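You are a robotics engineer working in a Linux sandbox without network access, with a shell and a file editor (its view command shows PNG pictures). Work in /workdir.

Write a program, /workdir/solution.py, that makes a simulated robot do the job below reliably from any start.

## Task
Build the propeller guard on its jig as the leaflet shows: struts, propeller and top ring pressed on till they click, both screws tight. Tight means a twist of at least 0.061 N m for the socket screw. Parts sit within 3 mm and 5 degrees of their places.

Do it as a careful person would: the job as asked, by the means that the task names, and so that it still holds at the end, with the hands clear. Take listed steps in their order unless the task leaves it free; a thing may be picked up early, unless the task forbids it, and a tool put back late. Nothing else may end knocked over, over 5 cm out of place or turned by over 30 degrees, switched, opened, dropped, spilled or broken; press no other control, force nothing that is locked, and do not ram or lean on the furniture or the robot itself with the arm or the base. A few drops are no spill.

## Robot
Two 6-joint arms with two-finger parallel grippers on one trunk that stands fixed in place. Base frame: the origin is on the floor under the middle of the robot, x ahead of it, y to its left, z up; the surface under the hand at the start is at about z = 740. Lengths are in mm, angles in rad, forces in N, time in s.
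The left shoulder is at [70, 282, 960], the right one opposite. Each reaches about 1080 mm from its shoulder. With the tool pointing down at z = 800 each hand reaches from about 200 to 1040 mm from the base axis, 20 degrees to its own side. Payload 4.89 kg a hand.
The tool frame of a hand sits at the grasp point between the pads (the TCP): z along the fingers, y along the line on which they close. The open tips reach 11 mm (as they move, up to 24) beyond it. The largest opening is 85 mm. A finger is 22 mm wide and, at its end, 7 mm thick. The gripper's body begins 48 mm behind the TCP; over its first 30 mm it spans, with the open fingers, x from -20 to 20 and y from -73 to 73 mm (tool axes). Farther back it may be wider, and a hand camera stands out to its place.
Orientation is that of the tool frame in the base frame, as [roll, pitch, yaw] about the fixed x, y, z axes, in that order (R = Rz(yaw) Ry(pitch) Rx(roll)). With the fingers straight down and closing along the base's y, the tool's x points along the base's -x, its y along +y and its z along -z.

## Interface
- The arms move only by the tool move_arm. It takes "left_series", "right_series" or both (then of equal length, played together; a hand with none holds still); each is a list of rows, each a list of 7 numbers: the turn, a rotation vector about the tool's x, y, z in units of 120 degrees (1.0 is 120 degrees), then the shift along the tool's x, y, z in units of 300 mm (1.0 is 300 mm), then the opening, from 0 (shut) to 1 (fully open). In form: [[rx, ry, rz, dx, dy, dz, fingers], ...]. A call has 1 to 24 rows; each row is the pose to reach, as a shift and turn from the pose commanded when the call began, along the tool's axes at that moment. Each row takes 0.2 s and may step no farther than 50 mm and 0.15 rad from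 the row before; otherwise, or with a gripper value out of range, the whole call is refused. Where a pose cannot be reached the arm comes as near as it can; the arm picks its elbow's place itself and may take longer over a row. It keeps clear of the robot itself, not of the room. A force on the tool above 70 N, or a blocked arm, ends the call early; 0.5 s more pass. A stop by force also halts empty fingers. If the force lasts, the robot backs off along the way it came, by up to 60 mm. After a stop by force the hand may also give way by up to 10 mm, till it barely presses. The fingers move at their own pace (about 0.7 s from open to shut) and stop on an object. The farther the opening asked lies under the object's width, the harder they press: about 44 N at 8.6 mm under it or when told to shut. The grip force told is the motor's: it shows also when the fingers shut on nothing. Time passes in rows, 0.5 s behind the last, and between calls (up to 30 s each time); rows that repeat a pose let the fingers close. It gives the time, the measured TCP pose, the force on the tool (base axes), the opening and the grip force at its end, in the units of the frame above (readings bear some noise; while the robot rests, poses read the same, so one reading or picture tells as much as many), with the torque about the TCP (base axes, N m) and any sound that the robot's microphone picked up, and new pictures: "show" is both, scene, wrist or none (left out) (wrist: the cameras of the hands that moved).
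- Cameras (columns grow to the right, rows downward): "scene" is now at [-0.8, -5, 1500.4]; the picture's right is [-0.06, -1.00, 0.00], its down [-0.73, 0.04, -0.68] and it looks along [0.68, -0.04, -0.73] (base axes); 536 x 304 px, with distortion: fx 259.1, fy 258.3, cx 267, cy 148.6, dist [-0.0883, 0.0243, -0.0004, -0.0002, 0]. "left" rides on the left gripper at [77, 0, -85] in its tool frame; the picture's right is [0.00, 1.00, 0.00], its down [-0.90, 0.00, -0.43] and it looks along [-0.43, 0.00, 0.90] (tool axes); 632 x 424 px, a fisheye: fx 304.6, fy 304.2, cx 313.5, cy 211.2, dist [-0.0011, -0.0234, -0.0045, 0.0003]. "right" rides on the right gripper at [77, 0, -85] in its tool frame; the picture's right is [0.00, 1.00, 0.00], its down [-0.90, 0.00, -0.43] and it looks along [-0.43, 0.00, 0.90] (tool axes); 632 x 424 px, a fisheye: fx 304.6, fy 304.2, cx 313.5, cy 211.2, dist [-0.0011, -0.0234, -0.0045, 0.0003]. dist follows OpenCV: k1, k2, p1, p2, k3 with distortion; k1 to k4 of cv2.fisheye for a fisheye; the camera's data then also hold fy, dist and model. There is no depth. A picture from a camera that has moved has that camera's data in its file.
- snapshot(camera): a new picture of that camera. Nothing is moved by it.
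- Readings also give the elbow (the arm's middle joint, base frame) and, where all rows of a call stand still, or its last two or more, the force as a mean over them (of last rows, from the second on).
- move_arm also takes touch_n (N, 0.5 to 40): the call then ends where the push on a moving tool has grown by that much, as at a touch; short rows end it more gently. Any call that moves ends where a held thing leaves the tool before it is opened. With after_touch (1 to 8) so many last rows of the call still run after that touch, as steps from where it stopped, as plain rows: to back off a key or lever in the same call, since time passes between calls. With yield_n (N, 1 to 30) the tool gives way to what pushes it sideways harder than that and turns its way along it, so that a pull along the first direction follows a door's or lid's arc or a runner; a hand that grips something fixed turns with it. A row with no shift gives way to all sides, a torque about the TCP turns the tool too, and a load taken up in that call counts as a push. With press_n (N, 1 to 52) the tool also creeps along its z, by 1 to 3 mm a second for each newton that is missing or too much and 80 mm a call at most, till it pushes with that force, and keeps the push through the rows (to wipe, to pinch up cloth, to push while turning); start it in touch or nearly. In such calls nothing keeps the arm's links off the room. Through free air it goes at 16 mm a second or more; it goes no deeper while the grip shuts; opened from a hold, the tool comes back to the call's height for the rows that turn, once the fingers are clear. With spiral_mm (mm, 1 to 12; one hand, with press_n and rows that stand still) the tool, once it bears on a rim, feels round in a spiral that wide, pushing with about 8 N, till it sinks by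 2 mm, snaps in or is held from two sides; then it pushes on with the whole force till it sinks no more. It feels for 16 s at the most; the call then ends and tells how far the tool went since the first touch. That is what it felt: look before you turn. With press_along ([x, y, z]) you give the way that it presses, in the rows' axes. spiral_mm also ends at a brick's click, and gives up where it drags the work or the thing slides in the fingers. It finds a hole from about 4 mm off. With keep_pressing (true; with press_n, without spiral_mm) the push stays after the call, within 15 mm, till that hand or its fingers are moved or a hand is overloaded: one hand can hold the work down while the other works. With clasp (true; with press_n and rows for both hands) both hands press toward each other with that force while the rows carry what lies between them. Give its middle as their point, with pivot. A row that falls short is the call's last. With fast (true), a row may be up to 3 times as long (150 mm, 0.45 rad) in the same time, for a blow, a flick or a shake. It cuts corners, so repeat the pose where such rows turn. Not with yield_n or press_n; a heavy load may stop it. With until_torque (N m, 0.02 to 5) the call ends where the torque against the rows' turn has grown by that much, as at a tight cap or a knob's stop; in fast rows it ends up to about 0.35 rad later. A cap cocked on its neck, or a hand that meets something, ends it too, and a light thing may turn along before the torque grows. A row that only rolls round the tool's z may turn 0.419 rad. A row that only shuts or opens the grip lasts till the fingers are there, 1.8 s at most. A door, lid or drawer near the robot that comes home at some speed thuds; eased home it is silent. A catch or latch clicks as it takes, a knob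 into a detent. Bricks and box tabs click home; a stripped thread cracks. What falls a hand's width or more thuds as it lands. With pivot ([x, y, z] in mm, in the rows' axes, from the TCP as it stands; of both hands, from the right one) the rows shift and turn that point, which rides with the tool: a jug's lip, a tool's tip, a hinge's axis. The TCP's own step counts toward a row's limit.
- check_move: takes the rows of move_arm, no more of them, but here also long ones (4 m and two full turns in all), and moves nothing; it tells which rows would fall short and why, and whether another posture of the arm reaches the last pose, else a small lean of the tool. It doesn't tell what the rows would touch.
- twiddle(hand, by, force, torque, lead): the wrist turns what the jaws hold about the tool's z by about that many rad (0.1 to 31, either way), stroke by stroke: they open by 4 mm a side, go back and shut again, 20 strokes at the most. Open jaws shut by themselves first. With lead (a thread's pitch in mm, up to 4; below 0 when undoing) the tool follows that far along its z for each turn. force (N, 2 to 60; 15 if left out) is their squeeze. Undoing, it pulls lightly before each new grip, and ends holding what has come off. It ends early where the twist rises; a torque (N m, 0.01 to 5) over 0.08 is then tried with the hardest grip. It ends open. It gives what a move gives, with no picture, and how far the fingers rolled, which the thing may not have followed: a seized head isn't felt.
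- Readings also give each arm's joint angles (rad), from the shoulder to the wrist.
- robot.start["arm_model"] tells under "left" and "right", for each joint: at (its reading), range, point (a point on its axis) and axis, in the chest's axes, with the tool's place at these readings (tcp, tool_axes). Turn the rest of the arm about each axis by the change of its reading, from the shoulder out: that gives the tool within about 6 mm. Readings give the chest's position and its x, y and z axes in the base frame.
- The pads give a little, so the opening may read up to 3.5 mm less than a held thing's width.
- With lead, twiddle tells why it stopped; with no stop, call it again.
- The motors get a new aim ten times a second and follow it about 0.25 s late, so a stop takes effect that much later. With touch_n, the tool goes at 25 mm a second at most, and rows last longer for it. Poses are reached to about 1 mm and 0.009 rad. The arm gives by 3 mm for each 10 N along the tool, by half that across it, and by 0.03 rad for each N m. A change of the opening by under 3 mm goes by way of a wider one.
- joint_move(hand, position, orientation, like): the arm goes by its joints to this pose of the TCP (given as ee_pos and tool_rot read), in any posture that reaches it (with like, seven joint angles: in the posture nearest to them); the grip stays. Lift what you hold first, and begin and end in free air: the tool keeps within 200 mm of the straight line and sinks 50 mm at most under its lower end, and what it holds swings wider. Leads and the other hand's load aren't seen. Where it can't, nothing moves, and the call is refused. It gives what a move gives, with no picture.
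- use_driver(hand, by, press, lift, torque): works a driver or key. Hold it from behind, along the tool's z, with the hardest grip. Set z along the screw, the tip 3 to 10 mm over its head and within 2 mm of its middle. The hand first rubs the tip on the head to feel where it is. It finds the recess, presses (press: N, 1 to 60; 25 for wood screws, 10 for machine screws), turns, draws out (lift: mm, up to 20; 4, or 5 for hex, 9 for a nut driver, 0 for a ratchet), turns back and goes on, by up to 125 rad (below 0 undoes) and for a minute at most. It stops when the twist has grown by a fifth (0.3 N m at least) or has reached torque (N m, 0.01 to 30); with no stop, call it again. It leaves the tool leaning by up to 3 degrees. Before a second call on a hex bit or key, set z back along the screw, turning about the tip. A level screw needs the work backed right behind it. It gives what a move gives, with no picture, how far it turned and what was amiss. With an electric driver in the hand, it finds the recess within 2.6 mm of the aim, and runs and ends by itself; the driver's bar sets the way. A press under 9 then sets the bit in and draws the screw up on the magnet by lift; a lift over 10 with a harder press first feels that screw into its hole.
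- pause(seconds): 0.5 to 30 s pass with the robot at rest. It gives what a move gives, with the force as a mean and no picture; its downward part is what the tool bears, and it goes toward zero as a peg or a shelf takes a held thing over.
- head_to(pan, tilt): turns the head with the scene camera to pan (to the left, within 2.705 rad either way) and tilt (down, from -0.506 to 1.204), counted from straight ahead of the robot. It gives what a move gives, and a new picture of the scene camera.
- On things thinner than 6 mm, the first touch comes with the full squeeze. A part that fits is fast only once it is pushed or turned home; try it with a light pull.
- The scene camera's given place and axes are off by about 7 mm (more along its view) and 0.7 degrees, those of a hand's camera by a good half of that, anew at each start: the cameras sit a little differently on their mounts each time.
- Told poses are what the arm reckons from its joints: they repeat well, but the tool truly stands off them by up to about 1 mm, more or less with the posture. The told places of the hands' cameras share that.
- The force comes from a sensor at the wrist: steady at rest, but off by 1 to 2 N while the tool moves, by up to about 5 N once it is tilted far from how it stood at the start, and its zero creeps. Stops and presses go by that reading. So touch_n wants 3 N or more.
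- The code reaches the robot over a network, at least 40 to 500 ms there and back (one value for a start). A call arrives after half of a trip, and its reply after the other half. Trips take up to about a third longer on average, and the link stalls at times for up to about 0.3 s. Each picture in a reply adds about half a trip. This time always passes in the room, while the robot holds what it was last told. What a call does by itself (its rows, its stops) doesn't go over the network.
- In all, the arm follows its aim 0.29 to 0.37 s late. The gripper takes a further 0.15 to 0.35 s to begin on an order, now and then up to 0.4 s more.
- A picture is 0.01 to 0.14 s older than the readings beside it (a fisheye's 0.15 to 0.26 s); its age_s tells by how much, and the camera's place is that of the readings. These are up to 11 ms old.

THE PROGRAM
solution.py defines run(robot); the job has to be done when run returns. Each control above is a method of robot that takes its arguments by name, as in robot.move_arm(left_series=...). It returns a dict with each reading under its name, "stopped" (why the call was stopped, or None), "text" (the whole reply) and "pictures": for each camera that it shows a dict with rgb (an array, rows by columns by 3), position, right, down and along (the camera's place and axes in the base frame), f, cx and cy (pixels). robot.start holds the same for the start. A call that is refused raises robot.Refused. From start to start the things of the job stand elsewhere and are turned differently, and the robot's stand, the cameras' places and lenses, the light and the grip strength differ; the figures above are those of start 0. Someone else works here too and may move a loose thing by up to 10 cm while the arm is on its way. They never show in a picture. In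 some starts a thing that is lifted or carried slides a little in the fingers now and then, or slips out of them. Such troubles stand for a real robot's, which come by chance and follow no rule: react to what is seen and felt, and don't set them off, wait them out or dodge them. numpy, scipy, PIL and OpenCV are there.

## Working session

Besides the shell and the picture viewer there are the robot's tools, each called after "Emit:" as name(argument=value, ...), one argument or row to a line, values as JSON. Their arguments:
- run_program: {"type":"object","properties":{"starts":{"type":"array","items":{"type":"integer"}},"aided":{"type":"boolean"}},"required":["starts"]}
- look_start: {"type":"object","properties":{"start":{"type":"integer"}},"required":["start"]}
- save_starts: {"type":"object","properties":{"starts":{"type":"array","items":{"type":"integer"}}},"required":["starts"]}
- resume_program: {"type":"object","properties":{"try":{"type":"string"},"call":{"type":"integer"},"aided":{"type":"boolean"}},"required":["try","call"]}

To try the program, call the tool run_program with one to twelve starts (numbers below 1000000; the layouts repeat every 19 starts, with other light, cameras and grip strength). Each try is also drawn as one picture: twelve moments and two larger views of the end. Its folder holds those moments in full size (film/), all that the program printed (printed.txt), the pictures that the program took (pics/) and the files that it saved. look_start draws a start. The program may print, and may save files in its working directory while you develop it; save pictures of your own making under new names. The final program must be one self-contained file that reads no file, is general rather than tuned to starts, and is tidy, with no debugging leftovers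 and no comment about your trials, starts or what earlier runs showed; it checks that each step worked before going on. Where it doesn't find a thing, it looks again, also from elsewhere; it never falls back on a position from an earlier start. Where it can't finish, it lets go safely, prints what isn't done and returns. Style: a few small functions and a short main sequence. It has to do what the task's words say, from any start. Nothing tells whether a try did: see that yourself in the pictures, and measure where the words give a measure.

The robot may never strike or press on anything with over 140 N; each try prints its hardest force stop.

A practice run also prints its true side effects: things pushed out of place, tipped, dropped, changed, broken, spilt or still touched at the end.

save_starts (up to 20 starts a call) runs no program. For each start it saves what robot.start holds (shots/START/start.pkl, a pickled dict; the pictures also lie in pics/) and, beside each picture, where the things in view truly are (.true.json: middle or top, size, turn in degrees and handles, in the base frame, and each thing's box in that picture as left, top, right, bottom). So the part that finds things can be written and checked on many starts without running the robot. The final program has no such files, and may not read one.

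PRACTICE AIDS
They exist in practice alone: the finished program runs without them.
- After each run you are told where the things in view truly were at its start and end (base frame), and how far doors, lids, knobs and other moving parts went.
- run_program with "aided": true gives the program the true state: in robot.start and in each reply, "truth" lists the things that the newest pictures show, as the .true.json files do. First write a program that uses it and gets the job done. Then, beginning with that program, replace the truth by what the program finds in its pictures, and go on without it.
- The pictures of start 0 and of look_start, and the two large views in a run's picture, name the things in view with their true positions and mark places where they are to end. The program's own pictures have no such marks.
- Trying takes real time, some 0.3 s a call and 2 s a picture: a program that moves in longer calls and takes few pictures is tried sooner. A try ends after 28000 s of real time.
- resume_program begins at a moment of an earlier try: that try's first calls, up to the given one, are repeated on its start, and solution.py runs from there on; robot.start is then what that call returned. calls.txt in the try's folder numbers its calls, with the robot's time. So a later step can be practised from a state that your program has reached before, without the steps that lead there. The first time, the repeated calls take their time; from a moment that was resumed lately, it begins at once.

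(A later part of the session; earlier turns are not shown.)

```bash
cd /workdir && cat src/c_sight.py src/e_hand.py
```

```text
# ---------------------------------------------------------------- pictures

def ramp(values, low, high):
    return np.clip((values - low) / (high - low), 0, 1)


def colour_classes(rgb):
    """How much each pixel belongs to each class, judged against the green of the table in the same picture."""
    red, green, blue = np.log(cv2.GaussianBlur(rgb.astype(np.float32), (0, 0), 0.8) + 8).transpose(2, 0, 1)
    hues = np.dstack([red - green, blue - green, green])
    bright = hues[green > np.log(60)]
    table = np.median(bright[bright[:, :2].sum(1) < np.percentile(bright[:, :2].sum(1), 15)], 0)
    table = np.median(bright[norm(bright[:, :2] - table[:2], axis=1) < 0.06], 0)
    red, blue, light = (hues - table).transpose(2, 0, 1)
    thing, warm = ramp(np.hypot(red, blue), 0.045, 0.12), ramp(red - blue, 0.2, 0.35)
    dark = ramp(-light, 0.3, 0.55)
    plain = thing * (1 - warm)
    grey = ramp(-light, 0.12, 0.28) * ramp(light, -0.95, -0.75)
    return np.dstack([1 - thing, thing, plain * dark, plain * grey, plain * (1 - dark), warm, ramp(-red, 0.03, 0.15),
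                      ramp(red, 0.5, 0.9) * ramp(blue, -0.3, -0.1)])


def contrast(slopes):
    """Strength of colour edges; a change toward green or away from it counts most."""
    return norm(slopes, axis=-1) + 2 * np.abs(slopes @ (-0.5, 1, -0.5))


def camera_pose(picture):
    pose = shift(*picture["position"])
    pose[:3, :3] = Rotation.from_matrix(np.c_[picture["right"], picture["down"], picture["along"]]).as_matrix()
    return pose


class View:
    """A picture with its camera. `blind` marks the pixels that show only the fingers or the rim of the lens."""

    def __init__(self, picture, hand=None):
        self.fisheye, self.distortion = picture["model"] == "fisheye", np.array(picture["dist"])
        self.focal, self.centre = np.array([picture["f"], picture["fy"]]), np.array([picture["cx"], picture["cy"]])
        self.image = cv2.GaussianBlur(picture["rgb"].astype(np.float32), (0, 0), 0.7)
        self.colours, self.grain = colour_classes(picture["rgb"]), np.median(contrast(np.diff(self.image[::4], axis=1)))
        self.blind = np.zeros(self.image.shape[:2], np.uint8)
        self.pose = hand.pose @ hand.mount if hand else camera_pose(picture)
        self.number = len(LOG) - 1  #dbg
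        if hand:
            self.tool = hand.pose
            self.blind = self.cover([apply(hand.pose, b) for b in hand_boxes(hand.width, hand.width)])[::2, ::2].copy()
            self.blind[norm(np.indices(self.blind.shape)[::-1].transpose(1, 2, 0) - self.centre, axis=2) > 305] = 1

    def pixels(self, local):
        """Pixels of points given in the camera's frame."""
        radius = np.hypot(local[:, 0], local[:, 1]) + 1e-9
        angle = np.minimum(np.arctan2(radius, local[:, 2]), 1.4)
        ray, terms = (angle, self.distortion) if self.fisheye else (np.tan(angle), self.distortion[:2])
        return local[:, :2] * (ray * np.polyval([*terms[::-1], 1], ray * ray) / radius)[:, None] * self.focal + self.centre

    def project(self, points):
        return self.pixels(apply(inv(self.pose), points))

    def index(self, pixels):
        """Rows and columns of these pixels, and which of them show the scene."""
        exact = np.rint(pixels).astype(int)
        column, row = np.clip(exact, 3, np.array(self.blind.shape[::-1]) - 4).T
        return row, column, (column == exact[:, 0]) & (row == exact[:, 1]) & (self.blind[row, column] == 0)

    def contours(self, pieces):
        """Points along the contour of each convex piece, a few pixels apart."""
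        to_camera = inv(self.pose)
        for piece in pieces:
            local = apply(to_camera, piece)
            if local[:, 2].min() > 3:
                hull = cv2.convexHull((300 * local[:, :2] / local[:, 2:]).astype(np.float32), returnPoints=False)[:, 0]
                corners, pixels = piece[hull], self.pixels(local[hull])
                counts = np.maximum(norm(np.roll(pixels, -1, 0) - pixels, axis=1) // 4, 1).astype(int)
                steps = np.repeat((np.roll(corners, -1, 0) - corners) / counts[:, None], counts, 0)
                yield corners[0] + np.cumsum(steps, 0)

    def cover(self, pieces):
        """Mask of the pieces, at twice the size of the picture."""
        mask = np.zeros(np.array(self.blind.shape) * 2, np.uint8)
        for contour in self.contours(pieces):
            cv2.fillPoly(mask, [np.rint(self.project(contour) * 16 + 4).astype(np.int32)], 1, shift=3)
        return mask

    def outline(self, pieces, clutter):
        """Points on the free silhouette of the pieces, with their pixels and outward normals."""
        contours = list(self.contours(pieces)) or [np.zeros((2, 3))]
        starts, ends = np.concatenate(contours), np.concatenate([np.roll(c, -1, 0) for c in contours])
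        points, along = (starts + ends) / 2, self.project(ends) - self.project(starts)
        pixels, lengths = self.project(points), norm(along, axis=1)
        normals = along[:, ::-1] * (1, -1) / (lengths[:, None] + 1e-9)
        mask, keep = self.cover(pieces) | clutter, np.diff(np.cumsum(np.minimum(lengths, 2)) // 2, prepend=0) > 0
        for distance in (1.2, 2.5):
            keep &= self.index(pixels + distance * normals)[2]
            column, row = np.clip(np.rint(2 * (pixels + distance * normals) + 0.5).astype(int), 0,
                                  np.array(mask.shape[::-1]) - 1).T
            keep &= mask[row, column] == 0
        return points[keep], pixels[keep], normals[keep]

    def edges(self, pixels, normals, reach, dark):
        """How far along each normal the strongest near edge lies, and whether there is one."""
        steps = np.arange(-reach - 1, reach + 1.01, 0.5)
        spots = (pixels[:, None] + normals[:, None] * steps[:, None]).astype(np.float32)
        profile = cv2.remap(self.image, spots[..., 0], spots[..., 1], cv2.INTER_LINEAR, borderMode=cv2.BORDER_REPLICATE)
        slope, steps = profile[:, 2:] - profile[:, :-2], steps[2:-2]
        slope = slope @ (0.6, 0.6, 0.3) if dark else contrast(slope)
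        before, here, after = slope[:, :-2], slope[:, 1:-1], slope[:, 2:]
        peaks = (here >= before) & (here >= after) & (here > 3 + 1.5 * self.grain)
        strength = np.where(peaks, here * np.exp(-(steps / reach) ** 2 / 2), 0)
        best = np.arange(len(pixels)), strength.argmax(1)
        fine = (before - after)[best] / np.minimum((before - 2 * here + after)[best], -1e-6)
        return steps[best[1]] + 0.25 * np.clip(fine, -1, 1), strength[best] > 0


def fit_edges(part, views, poses, spread, reaches, others=()):
    """Finds the parameters for which the part's silhouette lies on edges in the views. `poses(x)` gives the pose of
    the part and of each camera. Returns the parameters and, for each view, the share of the silhouette that fits."""
    x, clutter = np.zeros(len(spread)), [view.cover(others) for view in views]
    for reach in reaches:
        pose, cameras = poses(x)
        matches, counts = [], []
        for view, camera, mask in zip(views, cameras, clutter):
            points, pixels, normals = view.outline(part.at(view.pose @ inv(camera) @ pose), mask)
            points = apply(camera @ inv(view.pose), points)
            offsets, found = view.edges(pixels, normals, reach, part.dark) if len(points) else ([], np.zeros(0, bool))
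            matches.append((apply(inv(pose), points[found]), (pixels + normals * np.c_[offsets])[found], normals[found]))
            counts.append(max(len(points), 12))

        def misfits(x):
            pose, cameras = poses(x)
            return [((view.pixels(apply(inv(camera) @ pose, points)) - pixels) * normals).sum(1)
                    for view, camera, (points, pixels, normals) in zip(views, cameras, matches)]

        for _ in range(4):
            misfit = np.concatenate(misfits(x))
            slopes = np.stack([np.concatenate(misfits(x + 1e-3 * step)) - misfit for step in np.diag(spread)], 1) / 1e-3
            weighted = slopes.T / (1 + (misfit / max(reach / 5, 0.5)) ** 2)
            x = x - spread * np.linalg.solve(weighted @ slopes + np.eye(len(x)), weighted @ misfit + x / spread)
    return x, [np.sum(np.abs(misfit) < 0.8) / count for misfit, count in zip(misfits(x), counts)]


def refine(part, pose, views, spread, reaches=(6, 4, 3, 2), pivot=None, others=()):
    """The pose near this one that fits the views best, and the share of the silhouette that fits.
    `spread` is the doubt in shift and turn about the pivot; each camera may be off a little, too."""
    pivot = shift(*apply(pose, part.middle)) if pivot is None else pivot
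    cameras, local = [view.pose for view in views], inv(pivot) @ pose

    def poses(x):
        return pivot @ frame(x[:3], x[3:6]) @ local, [shift(*d) @ c for d, c in zip(x[6:].reshape(-1, 3), cameras)]

    play = 0.15 if len(views) > 1 else 1e-3
    x, shares = fit_edges(part, views, poses, np.r_[spread, [play] * 3 * len(views)], reaches, others)
    return poses(x)[0], np.mean(shares)


def colours_at(views, points):
    """Colour classes at these points; near views count more. A thing has to show in most views, free room in some."""
    total, weights = np.zeros((len(points), 8), np.float32), np.full(len(points), 1e-3, np.float32)
    for view in views:
        local = apply(inv(view.pose), points).astype(np.float32)
        row, column, seen = view.index(view.pixels(local))
        weight = seen * (1e5 / (local * local).sum(1)) ** 2
        total += view.colours[row, column] * weight[:, None]
        weights += weight
    means = total / weights[:, None]
    return np.c_[np.minimum(1.5 * means[:, GREEN], 1), means[:, ANY:] ** 2]


def likeness(part, pose, views):
    """How well the colours in the views agree with the part at this pose, from 0 to 1."""
    means = [colours_at(views, apply(pose, points))[:, colour].mean() for colour, points in part.marks]
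    return np.prod(means) ** (1 / 3)


class Area:
    """A rectangle of the table as several views show it, in which parts can be searched for."""

    def __init__(self, views, low, high, cell):
        self.views, self.cell, self.layers = views, cell, {}
        self.grid = np.stack(np.meshgrid(*[np.arange(a, b, cell) for a, b in zip(low, high)], indexing="ij"), 2)

    def layer(self, height):
        level = round(height / 4) * 4
        if level not in self.layers:
            flat = self.grid.reshape(-1, 2)
            colours = colours_at(self.views, np.c_[flat, np.full(len(flat), TABLE + level)])
            self.layers[level] = np.ascontiguousarray(colours.T).reshape(8, *self.grid.shape[:2])
        return self.layers[level]

    def scores(self, part, pose):
        """Likeness of the part, turned and raised as in this pose, over each cell."""
        rows, columns = self.grid.shape[:2]
        score = np.ones((rows, columns), np.float32)
        for colour, points in part.marks:
            total = np.zeros_like(score)
            for x, y, z in apply(pose, points):
                i, j = round(x / self.cell), round(y / self.cell)
                if abs(i) < rows and abs(j) < columns:
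                    total[max(-i, 0):rows - max(i, 0), max(-j, 0):columns - max(j, 0)] += \
                        self.layer(z)[colour, max(i, 0):rows + min(i, 0), max(j, 0):columns + min(j, 0)]
            score *= total / len(points)
        return score ** (1 / 3)

    def search(self, part, count=1, taken=None):
        """The likeliest places of the part: for each one, its likeness and the poses worth a closer fit.
        Given a mask of the cells that are taken, it looks for a fallen part in the others."""
        poses = []
        for rest in part.rests if taken is None else part.fallen:
            span = 2 * np.pi / (part.turns if tilt_of(rest) < 1 else 1)
            steps = 1 if span < 0.3 else int(span * part.radius / (2.5 * self.cell)) + 1
            poses.append([spin(yaw) @ rest for yaw in np.arange(steps) * span / steps])
        best, which = np.zeros((2, len(poses), *self.grid.shape[:2]), np.float32)
        for r, turned in enumerate(poses):
            for k, pose in enumerate(turned):
                score = self.scores(part, pose)
                which[r][score > best[r]] = k
                np.maximum(best[r], score, out=best[r])
        if taken is not None:
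            best[:, taken] = 0
        for _ in range(count):
            top, spot = best.max(), self.grid[np.unravel_index(best.argmax(), best.shape)[1:]]
            near = norm(self.grid - spot, axis=2) < 25
            cells = [np.unravel_index((scores * near).argmax(), near.shape) for scores in best]
            turns = (0,) if taken is None else (0, np.pi)
            yield top, [shift(*self.grid[cell], TABLE) @ spin(turn) @ poses[r][int(which[r][cell])]
                        for r, cell in enumerate(cells) if best[r][cell] >= 0.85 * top for turn in turns]
            best[:, near] = 0


# ---------------------------------------------------------------- arms

class Hand:
    """One arm with its gripper and camera. `aim` is the pose last commanded, `pose` the one measured."""

    def __init__(self, robot, name):
        self.robot, self.name, self.side = robot, name, 1 if name == "left" else -1
        self.shoulder = np.array([60.0, 420.0 * self.side, 960.0])
        self.opening, self.sounds, self.parked, self.hold = 85.0, "", False, None
        self.read(robot.start)
        self.aim, self.tare = self.pose, self.force
        self.mount = inv(self.pose) @ camera_pose(robot.start["pictures"][name])

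    def read(self, reply):
        self.reply = reply
        self.pose = shift(*reply[self.name + "_ee_pos"])
        self.pose[:3, :3] = Rotation.from_euler("xyz", reply[self.name + "_tool_rot"]).as_matrix()
        self.force = np.array(reply[self.name + "_wrist_force"])
        self.torque = reply[self.name + "_wrist_torque"][2]
        self.width = reply[self.name + "_gripper_width"]
        self.sounds += "".join(line for line in reply.get("text", "").splitlines() if line.startswith("heard"))

    def posture(self, pose):
        """Heading of the arm, stretch from shoulder to wrist, and twist of the last joint at this pose."""
        wrist = apply(pose, (0, 0, -242)) - self.shoulder
        heading = np.arctan2(wrist[1], wrist[0]) + self.side * np.arcsin(134 / max(norm(wrist[:2]), 135))
        across = np.array([-np.sin(heading), np.cos(heading), 0])
        link = np.cross(across, pose[:3, 2])
        link /= norm(link)
        joint = wrist + 100 * link
        return heading, norm(joint - across * (joint @ across)), np.arctan2(-link @ pose[:3, 1], link @ pose[:3, 0])

    def reaches(self, pose):
        _, stretch, twist = self.posture(pose)
        return 280 < stretch < 806 and abs(twist) < 2.85

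    def within_reach(self, pose):
        """The pose, drawn toward the shoulder as far as needed."""
        back = (self.shoulder - pose[:3, 3]) * (1, 1, 0)
        while self.posture(pose)[1] > 795:
            pose = shift(*back * 5 / norm(back)) @ pose
        return pose

    def upright(self, place, twist=0.0):
        """The pose at this place with the fingers straight down and the last joint at this twist."""
        place = self.within_reach(shift(*place) @ DOWN)
        return place @ spin(twist - self.posture(place)[2])

    def poking(self, point):
        """The pose with the shut fingertips on this point, leaning no more than the reach calls for."""
        across = np.cross(point - self.shoulder, (0, 0, 1))
        facing = shift(*-self.upright(point)[:3, 3]) @ self.upright(point) @ shift(z=-fingertip(0))
        poses = [frame(point, across * lean / norm(across)) @ facing for lean in np.arange(0, 0.6, 0.05)]
        return next((pose for pose in poses if self.reaches(raised(pose, LOW))), poses[-1])

    def coordinates(self, pose):
        """Place, lean and yaw of a pose; the yaw is counted within the range of the last joint."""
        axis = np.cross((0, 0, -1), pose[:3, 2])
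        lean = axis * np.arccos(np.clip(-pose[2, 2], -1, 1)) / max(norm(axis), 1e-9)
        heading, _, twist = self.posture(pose)
        yaw = turn_of(frame(turn=-lean) @ pose @ DOWN)[2]
        return np.r_[pose[:3, 3], lean[:2], yaw + 2 * np.pi * round((heading - twist - yaw) / (2 * np.pi))]

    def path(self, goal, step):
        start, end = self.coordinates(self.aim), self.coordinates(goal)
        way = end - start
        count = int(max(norm(way[:3]) / step, (norm(way[3:5]) + abs(way[5])) / 0.14)) + 1
        return [frame(c[:3], (c[3], c[4], 0)) @ spin(c[5]) @ DOWN for c in np.linspace(start, end, count + 1)[1:]]

    def play(self, poses, show=None, **options):
        """Runs through the poses. True if the touch or twist asked for ended the move."""
        self.parked = False
        while poses:
            batch, poses = poses[:22], poses[22:]
            steps = [inv(self.aim) @ pose for pose in batch]
            rows = [[*turn_of(s) * 1.5 / np.pi, *s[:3, 3] / 300, min(self.opening / 85, 1.0)] for s in steps]
            if show and not poses:
                options["show"] = show
            self.read(self.robot.move_arm(**{self.name + "_series": rows}, **options))
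            self.aim, stopped = batch[-1], self.reply["stopped"]
            if stopped: note("stopped:", stopped[:150]) if "as was asked" not in stopped else None  #dbg
            if stopped:
                self.aim = self.pose
                if "as was asked" in stopped:
                    return True
                raise Trouble(stopped)
        return False

    def go(self, goal, step=45.0, hold=0, **options):
        return self.play(self.path(goal, step) + [goal] * hold, **options)

    def travel(self, goal, height=LOW):
        """Straight up, across at this height or more, and on to a point at LOW or more over the goal."""
        if self.aim[2, 3] < LOW - 1:
            self.go(raised(self.aim, LOW), step=25)
        for pose in (raised(self.aim, height), raised(goal, height)):
            if pose[2, 3] > LOW + 1 and not np.allclose(pose, self.aim, atol=1):
                self.go(self.within_reach(pose))
        self.go(raised(goal, LOW))

    def descend(self, goal):
        if self.go(goal, step=5, touch_n=7):
            raise Trouble("something is in the way")

    def press(self, force, **options):
        """Pushes straight down with this force."""
        self.play([self.aim] * 8, press_n=force, press_along=list(-self.aim[2, :3]), **options)
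        self.aim = shift(z=-GIVE * self.load()) @ self.pose

    def load(self):
        """Upward force on the tool, beyond what it read when last at rest in free air."""
        return self.force[2] - self.tare[2]

    def unload(self):
        if self.load() > 2:
            self.go(shift(z=GIVE * (self.load() - 1)) @ self.aim)

    def grips(self, grasp):
        return self.opening == 0 and -4.5 < self.width - grasp.width < 2.5

    def fingers(self, opening):
        self.opening = opening
        self.play([self.aim] * 5)

    def settle(self, goal, **options):
        """Moves through free air, comes to rest and trims the dead reckoning by the measured pose."""
        self.go(goal, hold=6, **options)
        self.tare, error = self.force, inv(self.aim) @ self.pose
        gain = 1.0 if norm(error[:3, 3]) > 1.5 or norm(turn_of(error)) > 0.015 else 0.3
        self.aim = self.aim @ frame(gain * error[:3, 3], gain * turn_of(error))

    def look(self, goal=None):
        """A picture from this pose in free air, or from where the tool stands."""
        if goal is None:
            self.play([self.aim] * 3, show="wrist")
        else:
            self.settle(goal, show="wrist")
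        log_view(self)  #dbg
        return View(self.reply["pictures"][self.name], self)

    def park(self):
        if not self.parked:
            self.travel(self.upright((470, 570 * self.side, 1050)), HIGH)
            self.parked = True
```

```bash
cd /workdir && cat src/f_bench.py src/g_plan.py
```

```text
# ---------------------------------------------------------------- the bench and what lies on it

@dataclass(eq=False)
class Item:
    part: Part
    pose: np.ndarray

    def middle(self):
        return apply(self.pose, self.part.middle)

    def pieces(self):
        return self.part.at(self.pose)


def find_jig(robot):
    """Rough pose of the lower ring, from the head camera."""
    for pan in (0.0, 0.3, -0.3):
        view = View(robot.head_to(pan=pan, tilt=0.82)["pictures"]["scene"])
        score, poses = next(Area([view], (400, -450), (1000, 450), 4).search(LOWER_RING))
        if score > 0.4:
            return poses[0]
    raise Trouble("the jig is nowhere to be seen")


def calibrate(hand, rough):
    """Looks at the lower ring from all sides, to find both the ring and the true mount of the hand's camera."""
    hand.travel(hand.upright((*rough[:2, 3], HIGH), -2.7))
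    views = [hand.look(hand.within_reach(hand.upright((*rough[:2, 3], TABLE + height), twist) @ shift(y=aside)))
             for twist, height, aside in ((-2.6, 190, 0), (-1.3, 200, 45), (0, 160, -45), (1.3, 170, 45), (2.6, 200, -45))]
    ring = next(Area(views, rough[:2, 3] - 200, rough[:2, 3] + 200, 4).search(LOWER_RING))[1][0]

    def poses(x):
        return ring @ shift(*x[:2]) @ spin(x[2]), [view.tool @ hand.mount @ frame(x[3:6], x[6:]) for view in views]

    x, shares = fit_edges(LOWER_RING, views, poses, np.repeat((10, 0.1, 8, 0.01), (2, 1, 3, 3)), (14, 10, 7, 5, 3, 2))
    note("calibrate", hand.name, poses(x)[0][:3, 3], x[2] * 1000, np.array(shares))  #dbg
    if np.median(shares) < 0.7:
        raise Trouble("the lower ring does not show clearly")
    ring, cameras = poses(x)
    for view, camera in zip(views, cameras):
        view.pose = camera
    hand.mount = hand.mount @ frame(x[3:6], x[6:])
    return ring, views


def identify(area, part, count, taken=None):
    """The likeliest places of such parts in the area, each with how sure it is."""
    hints, found = list(area.search(part, 2 * count + 1)), []
    if part.fallen and taken is not None:
        hints += area.search(part, 2 * count + 1, taken)
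    for score, pose in ((score, pose) for score, poses in hints if score > 0.25 for pose in poses):
        middle = apply(pose, [part.middle])
        views = sorted((view for view in area.views if view.index(view.project(middle))[2][0]),
                       key=lambda view: norm(view.pose[:3, 3] - middle))[:3]
        if views:
            wobble = 0.1 if part.fallen and tilt_of(pose) > 1 else part.wobble
            pose, share = refine(part, pose, views, (3, 3, wobble * 30, wobble, wobble, 0.1))
            found.append((score ** 2 * share, Item(part, pose)))
            log_fit("identify", found[-1][1], views, score, share)  #dbg
    found.sort(key=lambda pair: -pair[0])
    return [(sureness, item) for k, (sureness, item) in enumerate(found)
            if all(norm(item.middle() - better.middle()) > 20 for _, better in found[:k])][:count]


def disc(radius):
    return cv2.getStructuringElement(cv2.MORPH_ELLIPSE, (2 * round(radius / CELL) + 1,) * 2)


class Bench:
    """Knows the jig, the parts on it (`built`), the parts about it (`loose`) and how high all else stands."""

    def __init__(self, robot):
        self.robot, self.hands = robot, [Hand(robot, "left"), Hand(robot, "right")]
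        self.loose, self.built = [], []

    def use(self, hand):
        for other in self.hands:
            if other is not hand:
                other.park()

    def get_bearings(self):
        self.use(None)
        self.jig, views = find_jig(self.robot), []
        for hand in self.hands:
            self.use(hand)
            self.jig, seen = calibrate(hand, self.jig)
            views += seen + self.sweep(hand, 0)
        self.built = [Item(LOWER_RING, self.jig)]
        area = self.area(views)
        self.map_heights(area)
        self.take_stock(area)
        key = next(item for item in self.loose if item.part is KEY)
        self.holder = shift(*key.pose[:2, 3], TABLE + 5) @ spin(turn_of(key.pose)[2])

    def sweep(self, hand, aside):
        """Pictures of the hand's own half of the table."""
        self.use(hand)
        spots = np.array([(30, 130), (-150, 110), (-260, 220), (-260, 370), (-130, 460), (30, 430), (0, 280), (150, 220)]) + aside
        poses = [hand.within_reach(shift(*self.jig[:2, 3] + spot * (1, hand.side), HIGH) @ DOWN) for spot in spots]
        hand.travel(poses[0])
        return [hand.look(pose) for pose in poses]

    def area(self, views):
        return Area(views, self.jig[:2, 3] - (290, 620), self.jig[:2, 3] + (340, 620), CELL)

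    def taken(self, area, without):
        return self.skyline(without)[tuple(self.cells(area.grid.reshape(-1, 2)).T)].reshape(area.grid.shape[:2]) > 2

    def search_table(self, part, aside):
        """Looks over the whole table for the parts of this kind that are not built in yet."""
        area = self.area([view for hand in self.hands for view in self.sweep(hand, aside)])
        self.loose = [item for item in self.loose if item.part is not part]
        found = [item for _, item in identify(area, part, KIT[part] + 2, self.taken(area, None)) if self.is_loose(item)]
        self.loose += found[:KIT[part] + 1 - sum(item.part is part for item in self.built)]

    def is_loose(self, item):
        return norm(item.middle()[:2] - self.jig[:2, 3]) > 115

    def map_heights(self, area):
        """Heights of all that stands on the table. Wide things, like the leaflet, are taken to lean back."""
        self.grid, self.heights = area.grid, np.full(area.grid.shape[:2], 300, np.float32)
        self.carve(area.views)
        self.table = np.zeros(self.heights.shape, np.uint8)
        cv2.fillConvexPoly(self.table, cv2.convexHull(cv2.findNonZero(np.uint8(self.heights == 0))), 1)
        self.table = cv2.erode(self.table, disc(30))
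        self.heights *= self.table
        solid, ahead = self.heights > 0, self.grid[..., 0]
        depth = ahead - np.maximum.accumulate(np.where(solid, 0, ahead), 0)
        wide = cv2.dilate(cv2.erode(np.uint8(solid), disc(20)), disc(40)) > 0
        self.heights[wide] = np.minimum(self.heights, 5 + 2 * depth)[wide]
        self.heights[norm(self.grid - self.jig[:2, 3], axis=2) < 120] = self.jig[2, 3] - TABLE

    def take_stock(self, area):
        """Finds the loose parts and takes them out of the map of heights."""
        for part, count in KIT.items():
            crowded = cv2.dilate(self.relief(self.loose), disc(8)) > 0
            self.loose += [item for sureness, item in identify(area, part, count + 2 * (count > 1)) if sureness > 0.08
                           and not (count > 1 and crowded[tuple(self.cells(item.middle()[None])[0])])][:count]
        for item in self.loose:
            low, high = np.percentile(np.concatenate(item.pieces())[:, 2] - TABLE, (0, 100))
            under = cv2.dilate(self.relief([item]), disc(3 + 0.12 * high)) > 0
            self.heights[under] = np.minimum(self.heights[under], low if low > 3 else 0)

    def carve(self, views):
        """Lowers each cell's height to the level at which some view sees the bare table through it."""
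        spots, heights = self.grid.reshape(-1, 2), self.heights.reshape(-1)
        for view, level in product(views, np.r_[0:30:2, 30:120:10, 120:300:30]):
            cells = np.flatnonzero(heights > level)
            row, column, seen = view.index(view.project(np.c_[spots[cells], np.full(len(cells), TABLE + level)]))
            heights[cells[seen & (view.colours[row, column, GREEN] > 0.9)]] = level

    def cells(self, points):
        return np.clip(np.rint((points[:, :2] - self.grid[0, 0]) / CELL), 0, np.array(self.heights.shape) - 1).astype(np.int32)

    def relief(self, items):
        """Heights of these items over the table, cell by cell."""
        heights = np.zeros_like(self.heights)
        for piece in sorted((piece for item in items for piece in item.pieces()), key=lambda piece: piece[:, 2].max()):
            cv2.fillConvexPoly(heights, cv2.convexHull(self.cells(piece)[:, ::-1].copy()), piece[:, 2].max() - TABLE)
        return heights

    def skyline(self, without):
        return np.maximum(self.heights, self.relief([item for item in self.loose + self.built if item is not without]))

    def inspect(self, hand, item):
        """Takes a close look at the item. If it does not show, looks from more sides and then round about."""
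        self.use(hand)
        spot, views, hand.opening = item.middle()[:2], [], 85.0
        others = [other for other in self.loose if other is not item and other.part is item.part]
        for twists, reach in (((-0.9, 0.9), 20), ((2.4, -2.4), 130)):
            poses = [hand.upright((*spot, LOW + reach / 5), twist) for twist in twists]
            hand.travel(poses[0])
            views += [hand.look(pose) for pose in poses]
            area = Area(views, spot - reach - item.part.radius, spot + reach + item.part.radius, CELL)
            for sureness, found in identify(area, item.part, min(len(others), 2) + 1, self.taken(area, item)):
                known = any(norm(other.middle() - found.middle()) < 15 for other in others)
                if sureness > SURE and norm(found.middle()[:2] - spot) < 1.2 * reach and self.is_loose(found) and not known:
                    item.pose = found.pose
                    self.carve(views)
                    note("inspect", item.part.name, item.middle(), np.degrees(tilt_of(item.pose)), sureness, len(views))  #dbg
                    return True
        self.loose.remove(item)
        note("inspect failed", item.part.name, item.middle())  #dbg
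        return False

    def correction(self, view, clutter=()):
        """The move that takes the jig from where it is believed to be to where this view shows it."""
        anchor = self.built[0 if len(self.built) < 8 else 7]
        others = [piece for item in self.built if item is not anchor for piece in item.pieces()] + list(clutter)
        pose, share = refine(anchor.part, anchor.pose, [view], (0.5, 0.5, 0.1, 0.001, 0.001, 0.005), others=others)
        log_fit("anchor", Item(anchor.part, pose), [view], share, (pose - anchor.pose)[:3, 3], turn_of(pose @ inv(anchor.pose)) * 1000)  #dbg
        return pose @ inv(anchor.pose) if share > 0.4 else np.eye(4)

    def check(self, hold):
        """Makes sure that the item which was just let go is seen to sit on its target."""
        hand, part, hand.opening = hold.hand, hold.part, 85.0
        spot = apply(hold.target, part.middle)[:2]
        twists = sorted((-0.9, 0.9), key=lambda twist: abs(twist - hand.posture(hand.aim)[2]))
        views = [hand.look(hand.upright((*spot, LOW), twist)) for twist in twists]
        pose, share = refine(part, hold.target, views, (2, 2, 2, 0.03, 0.03, 0.05))
        error = inv(hold.target) @ pose
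        log_fit("shows", Item(part, pose), views, share, (pose - hold.target)[:3, 3], turn_of(error) * 1000)  #dbg


# ---------------------------------------------------------------- choosing a grasp

def hand_points(grasp):
    """Points that fill the gripper, its camera and the wrist, in the tool frame."""
    boxes = hand_boxes(grasp.width, grasp.opening) + [box(60, 98, -22, 22, -122, -78), box(-55, -20, -25, 25, -127, -80),
                                                      box(20, 60, -22, 22, -122, -90), box(-30, 30, -37, 37, -160, -90)]
    lattices = [[np.linspace(a, b, int((b - a) / pitch) + 2) for a, b in zip(corners.min(0), corners.max(0))]
                for corners in boxes for pitch in [4 if corners[:, 2].max() > -10 else 9]]
    return np.concatenate([np.stack(np.meshgrid(*axes), 3).reshape(-1, 3) for axes in lattices])


@dataclass
class Plan:
    """The item, counted as turned by `turn` about its axis, is taken with the tool at `pick` and brought to `target`."""
    cost: float
    hand: Hand
    grasp: Grasp
    turn: float
    pick: np.ndarray
    target: np.ndarray = None


class Planner:
    """Weighs the ways to move an item by the room that they leave and by the strain on the arm."""

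    def __init__(self, bench, item):
        self.bench, self.item, self.skyline = bench, item, bench.skyline(item)
        self.margins = [(cost, TABLE + 1 + cv2.dilate(self.skyline + (self.skyline > 0) * np.float32(margin / 3), disc(margin)))
                        for cost, margin in ((0, 10), (1, 6), (2.5, 4), (5, 2))]

    def cost(self, hand, tool, points):
        lean, (_, stretch, twist) = tilt_of(tool @ DOWN), hand.posture(raised(tool, LOW))
        if lean > 0.95 or not (hand.reaches(tool) and hand.reaches(raised(tool, LOW))):
            return np.inf
        points = apply(tool, points)
        cells = tuple(self.bench.cells(points).T)
        room = next((cost for cost, heights in self.margins if (points[:, 2] > heights[cells]).all()), np.inf)
        return room + 3 * lean + max(stretch - 770, 0) / 15 + 0.05 * twist ** 2

    def ways(self, hand, grasp, pose):
        """The possible ways to hold the part at this pose, as (cost, turn about its axis, twist of the wrist)."""
        points, turns = hand_points(grasp), np.arange(self.item.part.turns) * 2 * np.pi / self.item.part.turns
        tools = [pose @ spin(turn) @ grasp.tool for turn in turns]
        costs = [self.cost(hand, tool, points) for tool in tools]
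        return [(cost, turn, hand.posture(tool)[2]) for cost, turn, tool in zip(costs, turns, tools) if cost < np.inf]

    def direct(self, target):
        """The best plan that brings the item straight to the target, if there is one."""
        plans, pose = [], self.item.pose
        for hand, grasp in product(self.bench.hands, self.item.part.grasps):
            picks = self.ways(hand, grasp, pose) if grasp.exact else []
            places = self.ways(hand, grasp, shift(z=self.item.part.drop) @ target) if picks else []
            if places:
                cost, start, end = min((a + b + 0.15 * abs(first - last), start, end)
                                       for (a, start, first), (b, end, last) in product(picks, places))
                plans.append(Plan(cost + grasp.cost + hand.parked, hand, grasp, start, pose @ spin(start) @ grasp.tool,
                                  target @ spin(end)))
        return min(plans, key=lambda plan: plan.cost, default=None)

    def resting_place(self, hand, inside):
        """The item's pose, shifted onto a free spot of the table near the jig and within this hand's reach."""
        pose, jig, part = self.item.pose, self.bench.jig[:2, 3], self.item.part
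        free = (self.skyline == 0) & (self.bench.table > 0) & (norm(self.bench.grid - jig, axis=2) > 160)
        room = cv2.distanceTransform(np.uint8(free), cv2.DIST_L2, 5)[::5, ::5].ravel() * CELL
        spots, middle = self.bench.grid[::5, ::5].reshape(-1, 2), apply(pose, part.middle)
        costs = norm(spots - jig - (-60, 200 * hand.side), axis=1) + 10 * np.maximum(max(part.radius + 10, 45) - room, 0)
        for spot in spots[np.argsort(costs)[:400]]:
            place = shift(*spot - middle[:2], TABLE - apply(pose, part.corners)[:, 2].min()) @ pose
            if hand.reaches(raised(place @ inv(inside), LOW)):
                return place
        raise Trouble(f"there is no free place for the {part.name}")

    def aside(self):
        """The best plan that merely moves the item to a free place, where it can be taken anew."""
        middle, lean = self.item.middle(), np.cross(self.item.pose[:3, 2], (0, 0, 1)) * (tilt_of(self.item.pose) < 0.7)
        level = frame(middle, lean) @ shift(*-middle) @ self.item.pose
        plans = [Plan(cost + grasp.cost + hand.parked, hand, grasp, turn, level @ spin(turn) @ grasp.tool)
                 for hand, grasp in product(self.bench.hands, self.item.part.grasps)
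                 for cost, turn, _ in self.ways(hand, grasp, level)]
        return min(plans, key=lambda plan: plan.cost, default=None)
```

```bash
cd /workdir && cat src/h_work.py src/y_debug.py src/z_main.py dev/build.py dev/pics.py
```

```text
# ---------------------------------------------------------------- taking and placing

class Hold:
    """An item that a hand takes and carries. `inside` is its pose in the tool frame."""

    def __init__(self, bench, item, plan):
        self.bench, self.item, self.part, self.hand, self.grasp = bench, item, item.part, plan.hand, plan.grasp
        item.pose = item.pose @ spin(plan.turn)
        self.inside, self.target = inv(plan.pick) @ item.pose, plan.target

    def take(self):
        hand, item = self.hand, self.item
        tool = item.pose @ inv(self.inside)
        over = apply(item.pose, self.part.corners)[:, 2].max() - apply(tool, hand_points(self.grasp))[:, 2].min() + 12
        hand.opening = self.grasp.opening
        hand.travel(tool)
        hand.descend(shift(z=over) @ tool)
        view = hand.look(shift(z=over) @ tool)
        pose, share = refine(self.part, item.pose, [view], (1, 1, 0.3, 0.004, 0.004, 0.02))
        log_fit("take", Item(self.part, pose), [view], share, (pose - item.pose)[:3, 3])  #dbg
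        if share < 0.3:
            raise Trouble(f"the {self.part.name} is not where it was")
        item.pose = self.origin = pose
        hand.descend(pose @ inv(self.inside))
        hand.settle(hand.aim)
        hand.fingers(0)
        note("grip", self.part.name, hand.width, hand.force, (inv(hand.aim) @ hand.pose)[:3, 3])  #dbg
        if not hand.grips(self.grasp):
            raise Trouble(f"the fingers missed the {self.part.name}")
        self.bench.loose.remove(item)
        hand.hold = self
        hand.go(shift(z=20) @ hand.aim, step=8)

    def carry(self, target):
        """Brings the part over the target, clear of all that stands there."""
        tool, corners = target @ inv(self.inside), self.part.corners
        hang = max(pose[2, 3] - apply(pose @ self.inside, corners)[:, 2].min() for pose in (tool, self.hand.aim))
        below = self.bench.skyline(None)[cv2.dilate(self.bench.relief([Item(self.part, target)]), disc(6)) > 0].max()
        self.hover = max(TABLE + below + 12 - apply(target, corners)[:, 2].min(), 15)
        self.hand.travel(shift(z=self.hover) @ tool, CLEAR + hang)
        self.hand.descend(shift(z=self.hover) @ tool)

    def measure(self, view):
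        """Finds how the part sits between the fingers; it may have slid down or turned."""
        pivot, doubt = view.tool @ shift(*apply(self.inside, self.grasp.point)), self.part.loose_turn
        others = [piece for item in self.bench.built if item.part.dark for piece in item.pieces()] if self.part.dark else []
        fits = [refine(self.part, shift(z=-slide) @ view.tool @ self.inside, [view], (0.4, 0.3, 1.5, 0.008, 0.02, doubt),
                       (8, 5, 3, 2), pivot, others) for slide in (0, 4, 8, -4)]
        pose, share = max(fits, key=lambda fit: fit[1] + 0.05 * (fit is fits[0]))
        change = inv(pivot) @ pose @ inv(self.inside) @ inv(view.tool) @ pivot  #dbg
        log_fit("held", Item(self.part, pose), [view], np.array([f[1] for f in fits]), change[:3, 3], turn_of(change) * 1000)  #dbg
        if share > 0.3:
            self.inside = inv(view.tool) @ pose

    def aim(self, target):
        """Looks at the part and at what it goes onto. Gives the tool pose that puts the part on the target."""
        view = self.hand.look(shift(z=self.hover) @ target @ inv(self.inside))
        self.measure(view)
        return self.bench.correction(view, self.part.at(view.tool @ self.inside)) @ target @ inv(self.inside)

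    def slid(self):
        return (self.inside @ self.grasp.tool)[2, 3]

    def gap(self, target):
        return (self.hand.pose @ self.inside - target)[2, 3]

    def seat(self):
        """Feels the part down into its place, and presses it on if it has to click."""
        hand, part = self.hand, self.part
        self.carry(self.target)
        for miss in MISSES[:5]:
            tool = shift(*miss) @ self.aim(self.target)
            hand.settle(shift(z=self.hover) @ tool)
            hand.sounds = ""
            touched = hand.go(shift(z=-3) @ tool, step=3, hold=2, touch_n=4)
            note("touch", part.name, touched, self.gap(self.target), hand.force, hand.sounds)  #dbg
            if part.clicks and "snap" not in hand.sounds:
                hand.press(16, spiral_mm=2.5)
                note("pressed", self.gap(self.target), hand.force, hand.sounds, hand.reply["stopped"])  #dbg
            if not part.clicks and self.gap(self.target) > part.drop:
                self.measure(hand.look())
            if "snap" in hand.sounds if part.clicks else self.gap(self.target) <= part.drop:
                return self.release()
            hand.go(shift(z=self.hover) @ tool, step=5)
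        raise Trouble(f"the {part.name} does not go in")

    def put_down(self, target):
        self.carry(target)
        self.hand.go(shift(z=-25) @ target @ inv(self.inside), step=2, touch_n=3)
        self.release()
        self.bench.loose.append(self.item)

    def release(self):
        hand = self.hand
        self.item.pose, hand.hold = hand.pose @ self.inside, None
        hand.unload()
        hand.fingers(self.grasp.opening)
        hand.go(shift(z=20) @ hand.aim, step=8)
        hand.travel(hand.aim)


def recover(bench):
    """After a mishap: puts down what a hand still holds, notes where a lost part fell, and lifts the hands."""
    for hand in bench.hands:
        hold = hand.hold
        try:
            if hold and hand.grips(hold.grasp):
                hold.put_down(hold.origin)
        except Trouble as trouble:
            print("While putting down:", trouble)
        if hand.hold:
            hold.item.pose = shift(*(hand.pose @ hold.inside)[:2, 3], TABLE) @ hold.part.rests[0]
            bench.loose.append(hold.item)
        if not hand.parked:
            hand.hold = None
            hand.fingers(min(hand.width + 12, 85))
            hand.travel(hand.aim)


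def locate(bench, part, target):
    """A loose part of this kind, freshly looked at, and the hand that looked."""
    for aside in (0, 30, -30, None):
        for item in sorted((item for item in bench.loose if item.part is part), key=lambda item: item.middle()[1]):
            planner = Planner(bench, item)
            plan = planner.direct(target) or planner.aside()
            hand = plan.hand if plan else min(bench.hands, key=lambda hand: norm(hand.shoulder - item.middle()))
            if item in bench.loose and bench.inspect(hand, item):
                return item, hand
        if aside is not None:
            bench.search_table(part, aside)
    raise Trouble(f"no {part.name} is to be seen")


def move_aside(bench, item):
    plan = Planner(bench, item).aside()
    if plan is None:
        bench.loose.remove(item)
        raise Trouble(f"there is no room to take the {item.part.name}")
    note("aside", item.part.name, plan.hand.name, plan.cost, np.degrees(tilt_of(plan.pick @ DOWN)))  #dbg
    bench.use(plan.hand)
    hold = Hold(bench, item, plan)
    hold.take()
    hold.put_down(Planner(bench, item).resting_place(plan.hand, hold.inside))


def fetch(bench, part, target):
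    """Takes a part in such a way that it can go to the target; if need be, by way of a free place."""
    for _ in range(3):
        item, hand = locate(bench, part, target)
        plan = Planner(bench, item).direct(target)
        if plan:
            note("plan", part.name, plan.hand.name, plan.cost, np.degrees(tilt_of(plan.pick @ DOWN)), np.degrees(tilt_of(plan.target @ plan.grasp.tool @ DOWN)))  #dbg
            bench.use(plan.hand)
            hold = Hold(bench, item, plan)
            hold.take()
            return hold
        move_aside(bench, item)
    raise Trouble(f"the {part.name} cannot be brought to its place")


def persist(bench, step, *arguments):
    """Does a step, and does it anew after a mishap."""
    for _ in range(6):
        try:
            return step(bench, *arguments)
        except Trouble as trouble:
            print("Trying again:", trouble)
            note("TROUBLE", trouble)  #dbg
            recover(bench)
    raise Trouble("too many mishaps")


def fit(bench, part, place):
    """Puts one part in its place on the jig and checks that it sits there."""
    hold = fetch(bench, part, bench.jig @ place)
    hold.seat()
    bench.check(hold)
    bench.built.append(Item(part, hold.target))


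def make_room(bench, part, place, earlier):
    """Moves parts aside that could not be taken any more once the earlier ones are built in."""
    built = bench.built
    bench.built = built + [Item(other, bench.jig @ pose) for other, pose in earlier]
    blocked = [item for item in bench.loose if item.part is part and norm(item.middle() - bench.jig[:3, 3]) < 220
               and not Planner(bench, item).direct(bench.jig @ place)]
    bench.built = built
    for item in blocked:
        plan = Planner(bench, item).aside()
        if plan and bench.inspect(plan.hand, item):
            move_aside(bench, item)


# ---------------------------------------------------------------- the key and the top ring

def take_key(bench):
    """The key, held well from behind. If it has slid or fallen, it goes by way of its holder."""
    for _ in range(4):
        hold = next((hand.hold for hand in bench.hands if hand.hold), None) or fetch(bench, KEY, bench.holder)
        if hold.grasp.lean == 0 and hold.slid() < 9:
            return hold
        hold.seat()
        bench.loose.append(hold.item)
    raise Trouble("the key cannot be held well")


def draw_out(hand):
    """Lifts the key out of the screw's head, with a wiggle so that it does not stick."""
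    start = hand.aim @ spin(-0.1)
    for miss in MISSES[1:6] / 2:
        wiggle = [shift(*miss[:2], 1.5 * k) @ start @ spin(0.05 * (-1) ** k) for k in range(10)]
        hand.play([start] + wiggle + [shift(z=15) @ start] * 3)
        note("   out", hand.force - hand.tare)  #dbg
        if hand.load() > -1.8:
            return
        hand.go(start, step=3)
    raise Trouble("the key sticks in the screw")


def stroke(hold, head):
    """Sets the key on the head and turns it by five sixths. Gives how deep its tip went, and the twist."""
    hand = hold.hand
    key = head @ spin(hand.posture(head @ inv(hold.inside))[2] + STROKE / 2)
    if norm((hand.aim @ hold.inside - head)[:2, 3]) > 10:
        hold.carry(key)
    hold.hover = 10
    key = hold.aim(key) @ hold.inside
    hand.settle(shift(z=hold.hover) @ key @ inv(hold.inside))
    hand.go(shift(z=-12) @ key @ inv(hold.inside), step=2, touch_n=3)
    first = hold.gap(head)  #dbg
    key[2, 3], idle = (hand.aim @ hold.inside)[2, 3], hand.torque
    hand.play([key @ spin(-angle) @ inv(hold.inside) for angle in np.linspace(0, STROKE, 39)], press_n=4, until_torque=0.15)
    hand.aim[2, 3] = hand.pose[2, 3] - GIVE * hand.load()
    depth, twist = -hold.gap(head), hand.torque - idle
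    note("  stroke touch", first, "end", -depth, "twist", twist, "F", hand.force - hand.tare, "q6", hand.posture(hand.pose)[2], "slid", hold.slid(), hand.sounds)  #dbg
    draw_out(hand)
    return depth, twist


def tighten(bench, place):
    """Turns one screw till it is tight. Where the key does not sink into the head, it tries beside that spot."""
    head, sunk, misses, turns = bench.jig @ place @ shift(z=21), 4.0, 1, 0
    for _ in range(30):
        depth, twist = stroke(take_key(bench), shift(*MISSES[misses % len(MISSES)]) @ head)
        if twist > 0.11:
            return
        sunk, misses, turns = (depth, misses, turns + 1) if depth > sunk - 2 and turns < 7 else (sunk, misses + 1, 0)
    raise Trouble("a screw does not get tight")


def return_key(bench):
    hold = next((hand.hold for hand in bench.hands if hand.hold), None) or fetch(bench, KEY, bench.holder)
    hold.seat()
    bench.check(hold)


def press_top_ring(bench):
    """Presses the caps down with shut fingers, crosswise, till the ring clicks."""
    hand = min(bench.hands, key=lambda hand: hand.parked)
    hand.opening, hand.sounds = 0.0, ""
    for force, hole in product((20, 28), HOLES[[0, 3, 1, 4, 2, 5]]):
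        tool = hand.poking(apply(bench.built[-1].pose, (*hole, 13)))
        hand.travel(tool)
        hand.settle(shift(z=12) @ tool)
        hand.go(shift(z=-4) @ tool, step=3, touch_n=4)
        first = (hand.pose - tool)[2, 3]  #dbg
        hand.press(force)
        note("cap", hole, first, (hand.pose - tool)[2, 3], hand.force, hand.sounds)  #dbg
        hand.travel(hand.aim)
        if "snap" in hand.sounds:
            return
    raise Trouble("the top ring does not click")


import pickle, time  #dbg
np.set_printoptions(precision=2, suppress=True, linewidth=200)  #dbg
LOG, TAG = [], [""]  #dbg
def note(*a):  #dbg
    with open("notes.txt", "a") as f: print("[%d]" % len(LOG), *[np.round(x, 2) if isinstance(x, (float, np.floating)) else x for x in a], file=f)  #dbg
def log_view(hand):  #dbg
    d = dict(hand.reply["pictures"][hand.name], pose=hand.pose, mount=hand.mount, side=hand.name, width=hand.width, tag=TAG[0], truth=hand.reply.get("truth"), time=hand.reply["time"], joints=hand.reply[hand.name + "_joint angles"])  #dbg
    LOG.append(1)  #dbg
    with open("log.pkl", "ab") as f: pickle.dump(d, f)  #dbg
def log_fit(what, item, views, *a):  #dbg
    if what != "identify": note(what, item.part.name, item.middle().round(1), *a)  #dbg
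    with open("fits.pkl", "ab") as f: pickle.dump((what, item.part.name, item.pose, [getattr(v, "number", None) for v in views], a), f)  #dbg


# ---------------------------------------------------------------- the job

STRUT_PLACES = [shift(x, y, 3.5) for x, y in sorted(HOLES.tolist(), key=lambda hole: hole[1])]
MIDDLE_PLACE, CLAMP_PLACE, TOP_PLACE = shift(z=42.5), shift(z=57.5), shift(z=104.5)
TUBE_PLACE = frame((0, -65, 56.5), (np.pi / 2, 0, 0))
SCREW_PLACES = [shift(29, 0, 56.5), shift(-29, 0, 56.5)]
PROPELLER_PLACE = frame((0, 0, 91.5), (0, 0, np.pi / 2))


def run(robot):
    bench = Bench(robot)
    bench.get_bearings()
    earlier = [(STRUT, place) for place in STRUT_PLACES] + [(MIDDLE_RING, MIDDLE_PLACE), (TUBE, TUBE_PLACE)]
    persist(bench, make_room, SCREW, SCREW_PLACES[0], earlier)
    for place in STRUT_PLACES:
        persist(bench, fit, STRUT, place)
    persist(bench, fit, MIDDLE_RING, MIDDLE_PLACE)
    persist(bench, fit, TUBE, TUBE_PLACE)
    persist(bench, fit, CLAMP, CLAMP_PLACE)
    for place in SCREW_PLACES:
        persist(bench, fit, SCREW, place)
    for place in SCREW_PLACES:
        persist(bench, tighten, place)
    persist(bench, return_key)
    persist(bench, fit, PROPELLER, PROPELLER_PLACE)
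    persist(bench, fit, TOP_RING, TOP_PLACE)
    persist(bench, press_top_ring)
    bench.use(None)
import glob,sys
def source(final=False, skip=()):
    s=''.join(open(f).read() for f in sorted(glob.glob('/workdir/src/*.py')) if not any(k in f for k in skip))
    if final: s=''.join(l for l in s.splitlines(True) if not l.rstrip().endswith('#dbg')).rstrip()+'\n'
    return s
if __name__=='__main__':
    open('/workdir/solution.py','w').write(source('final' in sys.argv))
import sys
from off import *
run=sys.argv[1]; L=load(f'/workdir/runs/{run}/log.pkl'); ks=[int(a) for a in sys.argv[2:] if a.isdigit()]
F=load(f'/workdir/runs/{run}/fits.pkl') if 'fits' in sys.argv or 'crop' in sys.argv else []
PARTS={p.name:p for p in [*KIT,LOWER_RING]}
ims=[]
for k in ks:
    d=L[k]; im=d['rgb'].copy(); v=mkview(d)
    fs=[f for f in F if k in f[3]]
    if 'crop' in sys.argv:
        ims+=[overlay(v,PARTS[f[1]].at(f[2]),420) for f in fs if f[0] not in ('anchor','identify')]; continue
    for f in fs:
        for u in v.outline(PARTS[f[1]].at(f[2]),v.cover([]))[1]: cv2.circle(im,tuple(np.round(u).astype(int)),0,(255,0,0),-1)
    cv2.putText(im,str(k),(5,20),0,0.7,(255,255,0),2); ims.append(im)
tile(ims,cols=2 if 'crop' not in sys.argv else 3)
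```

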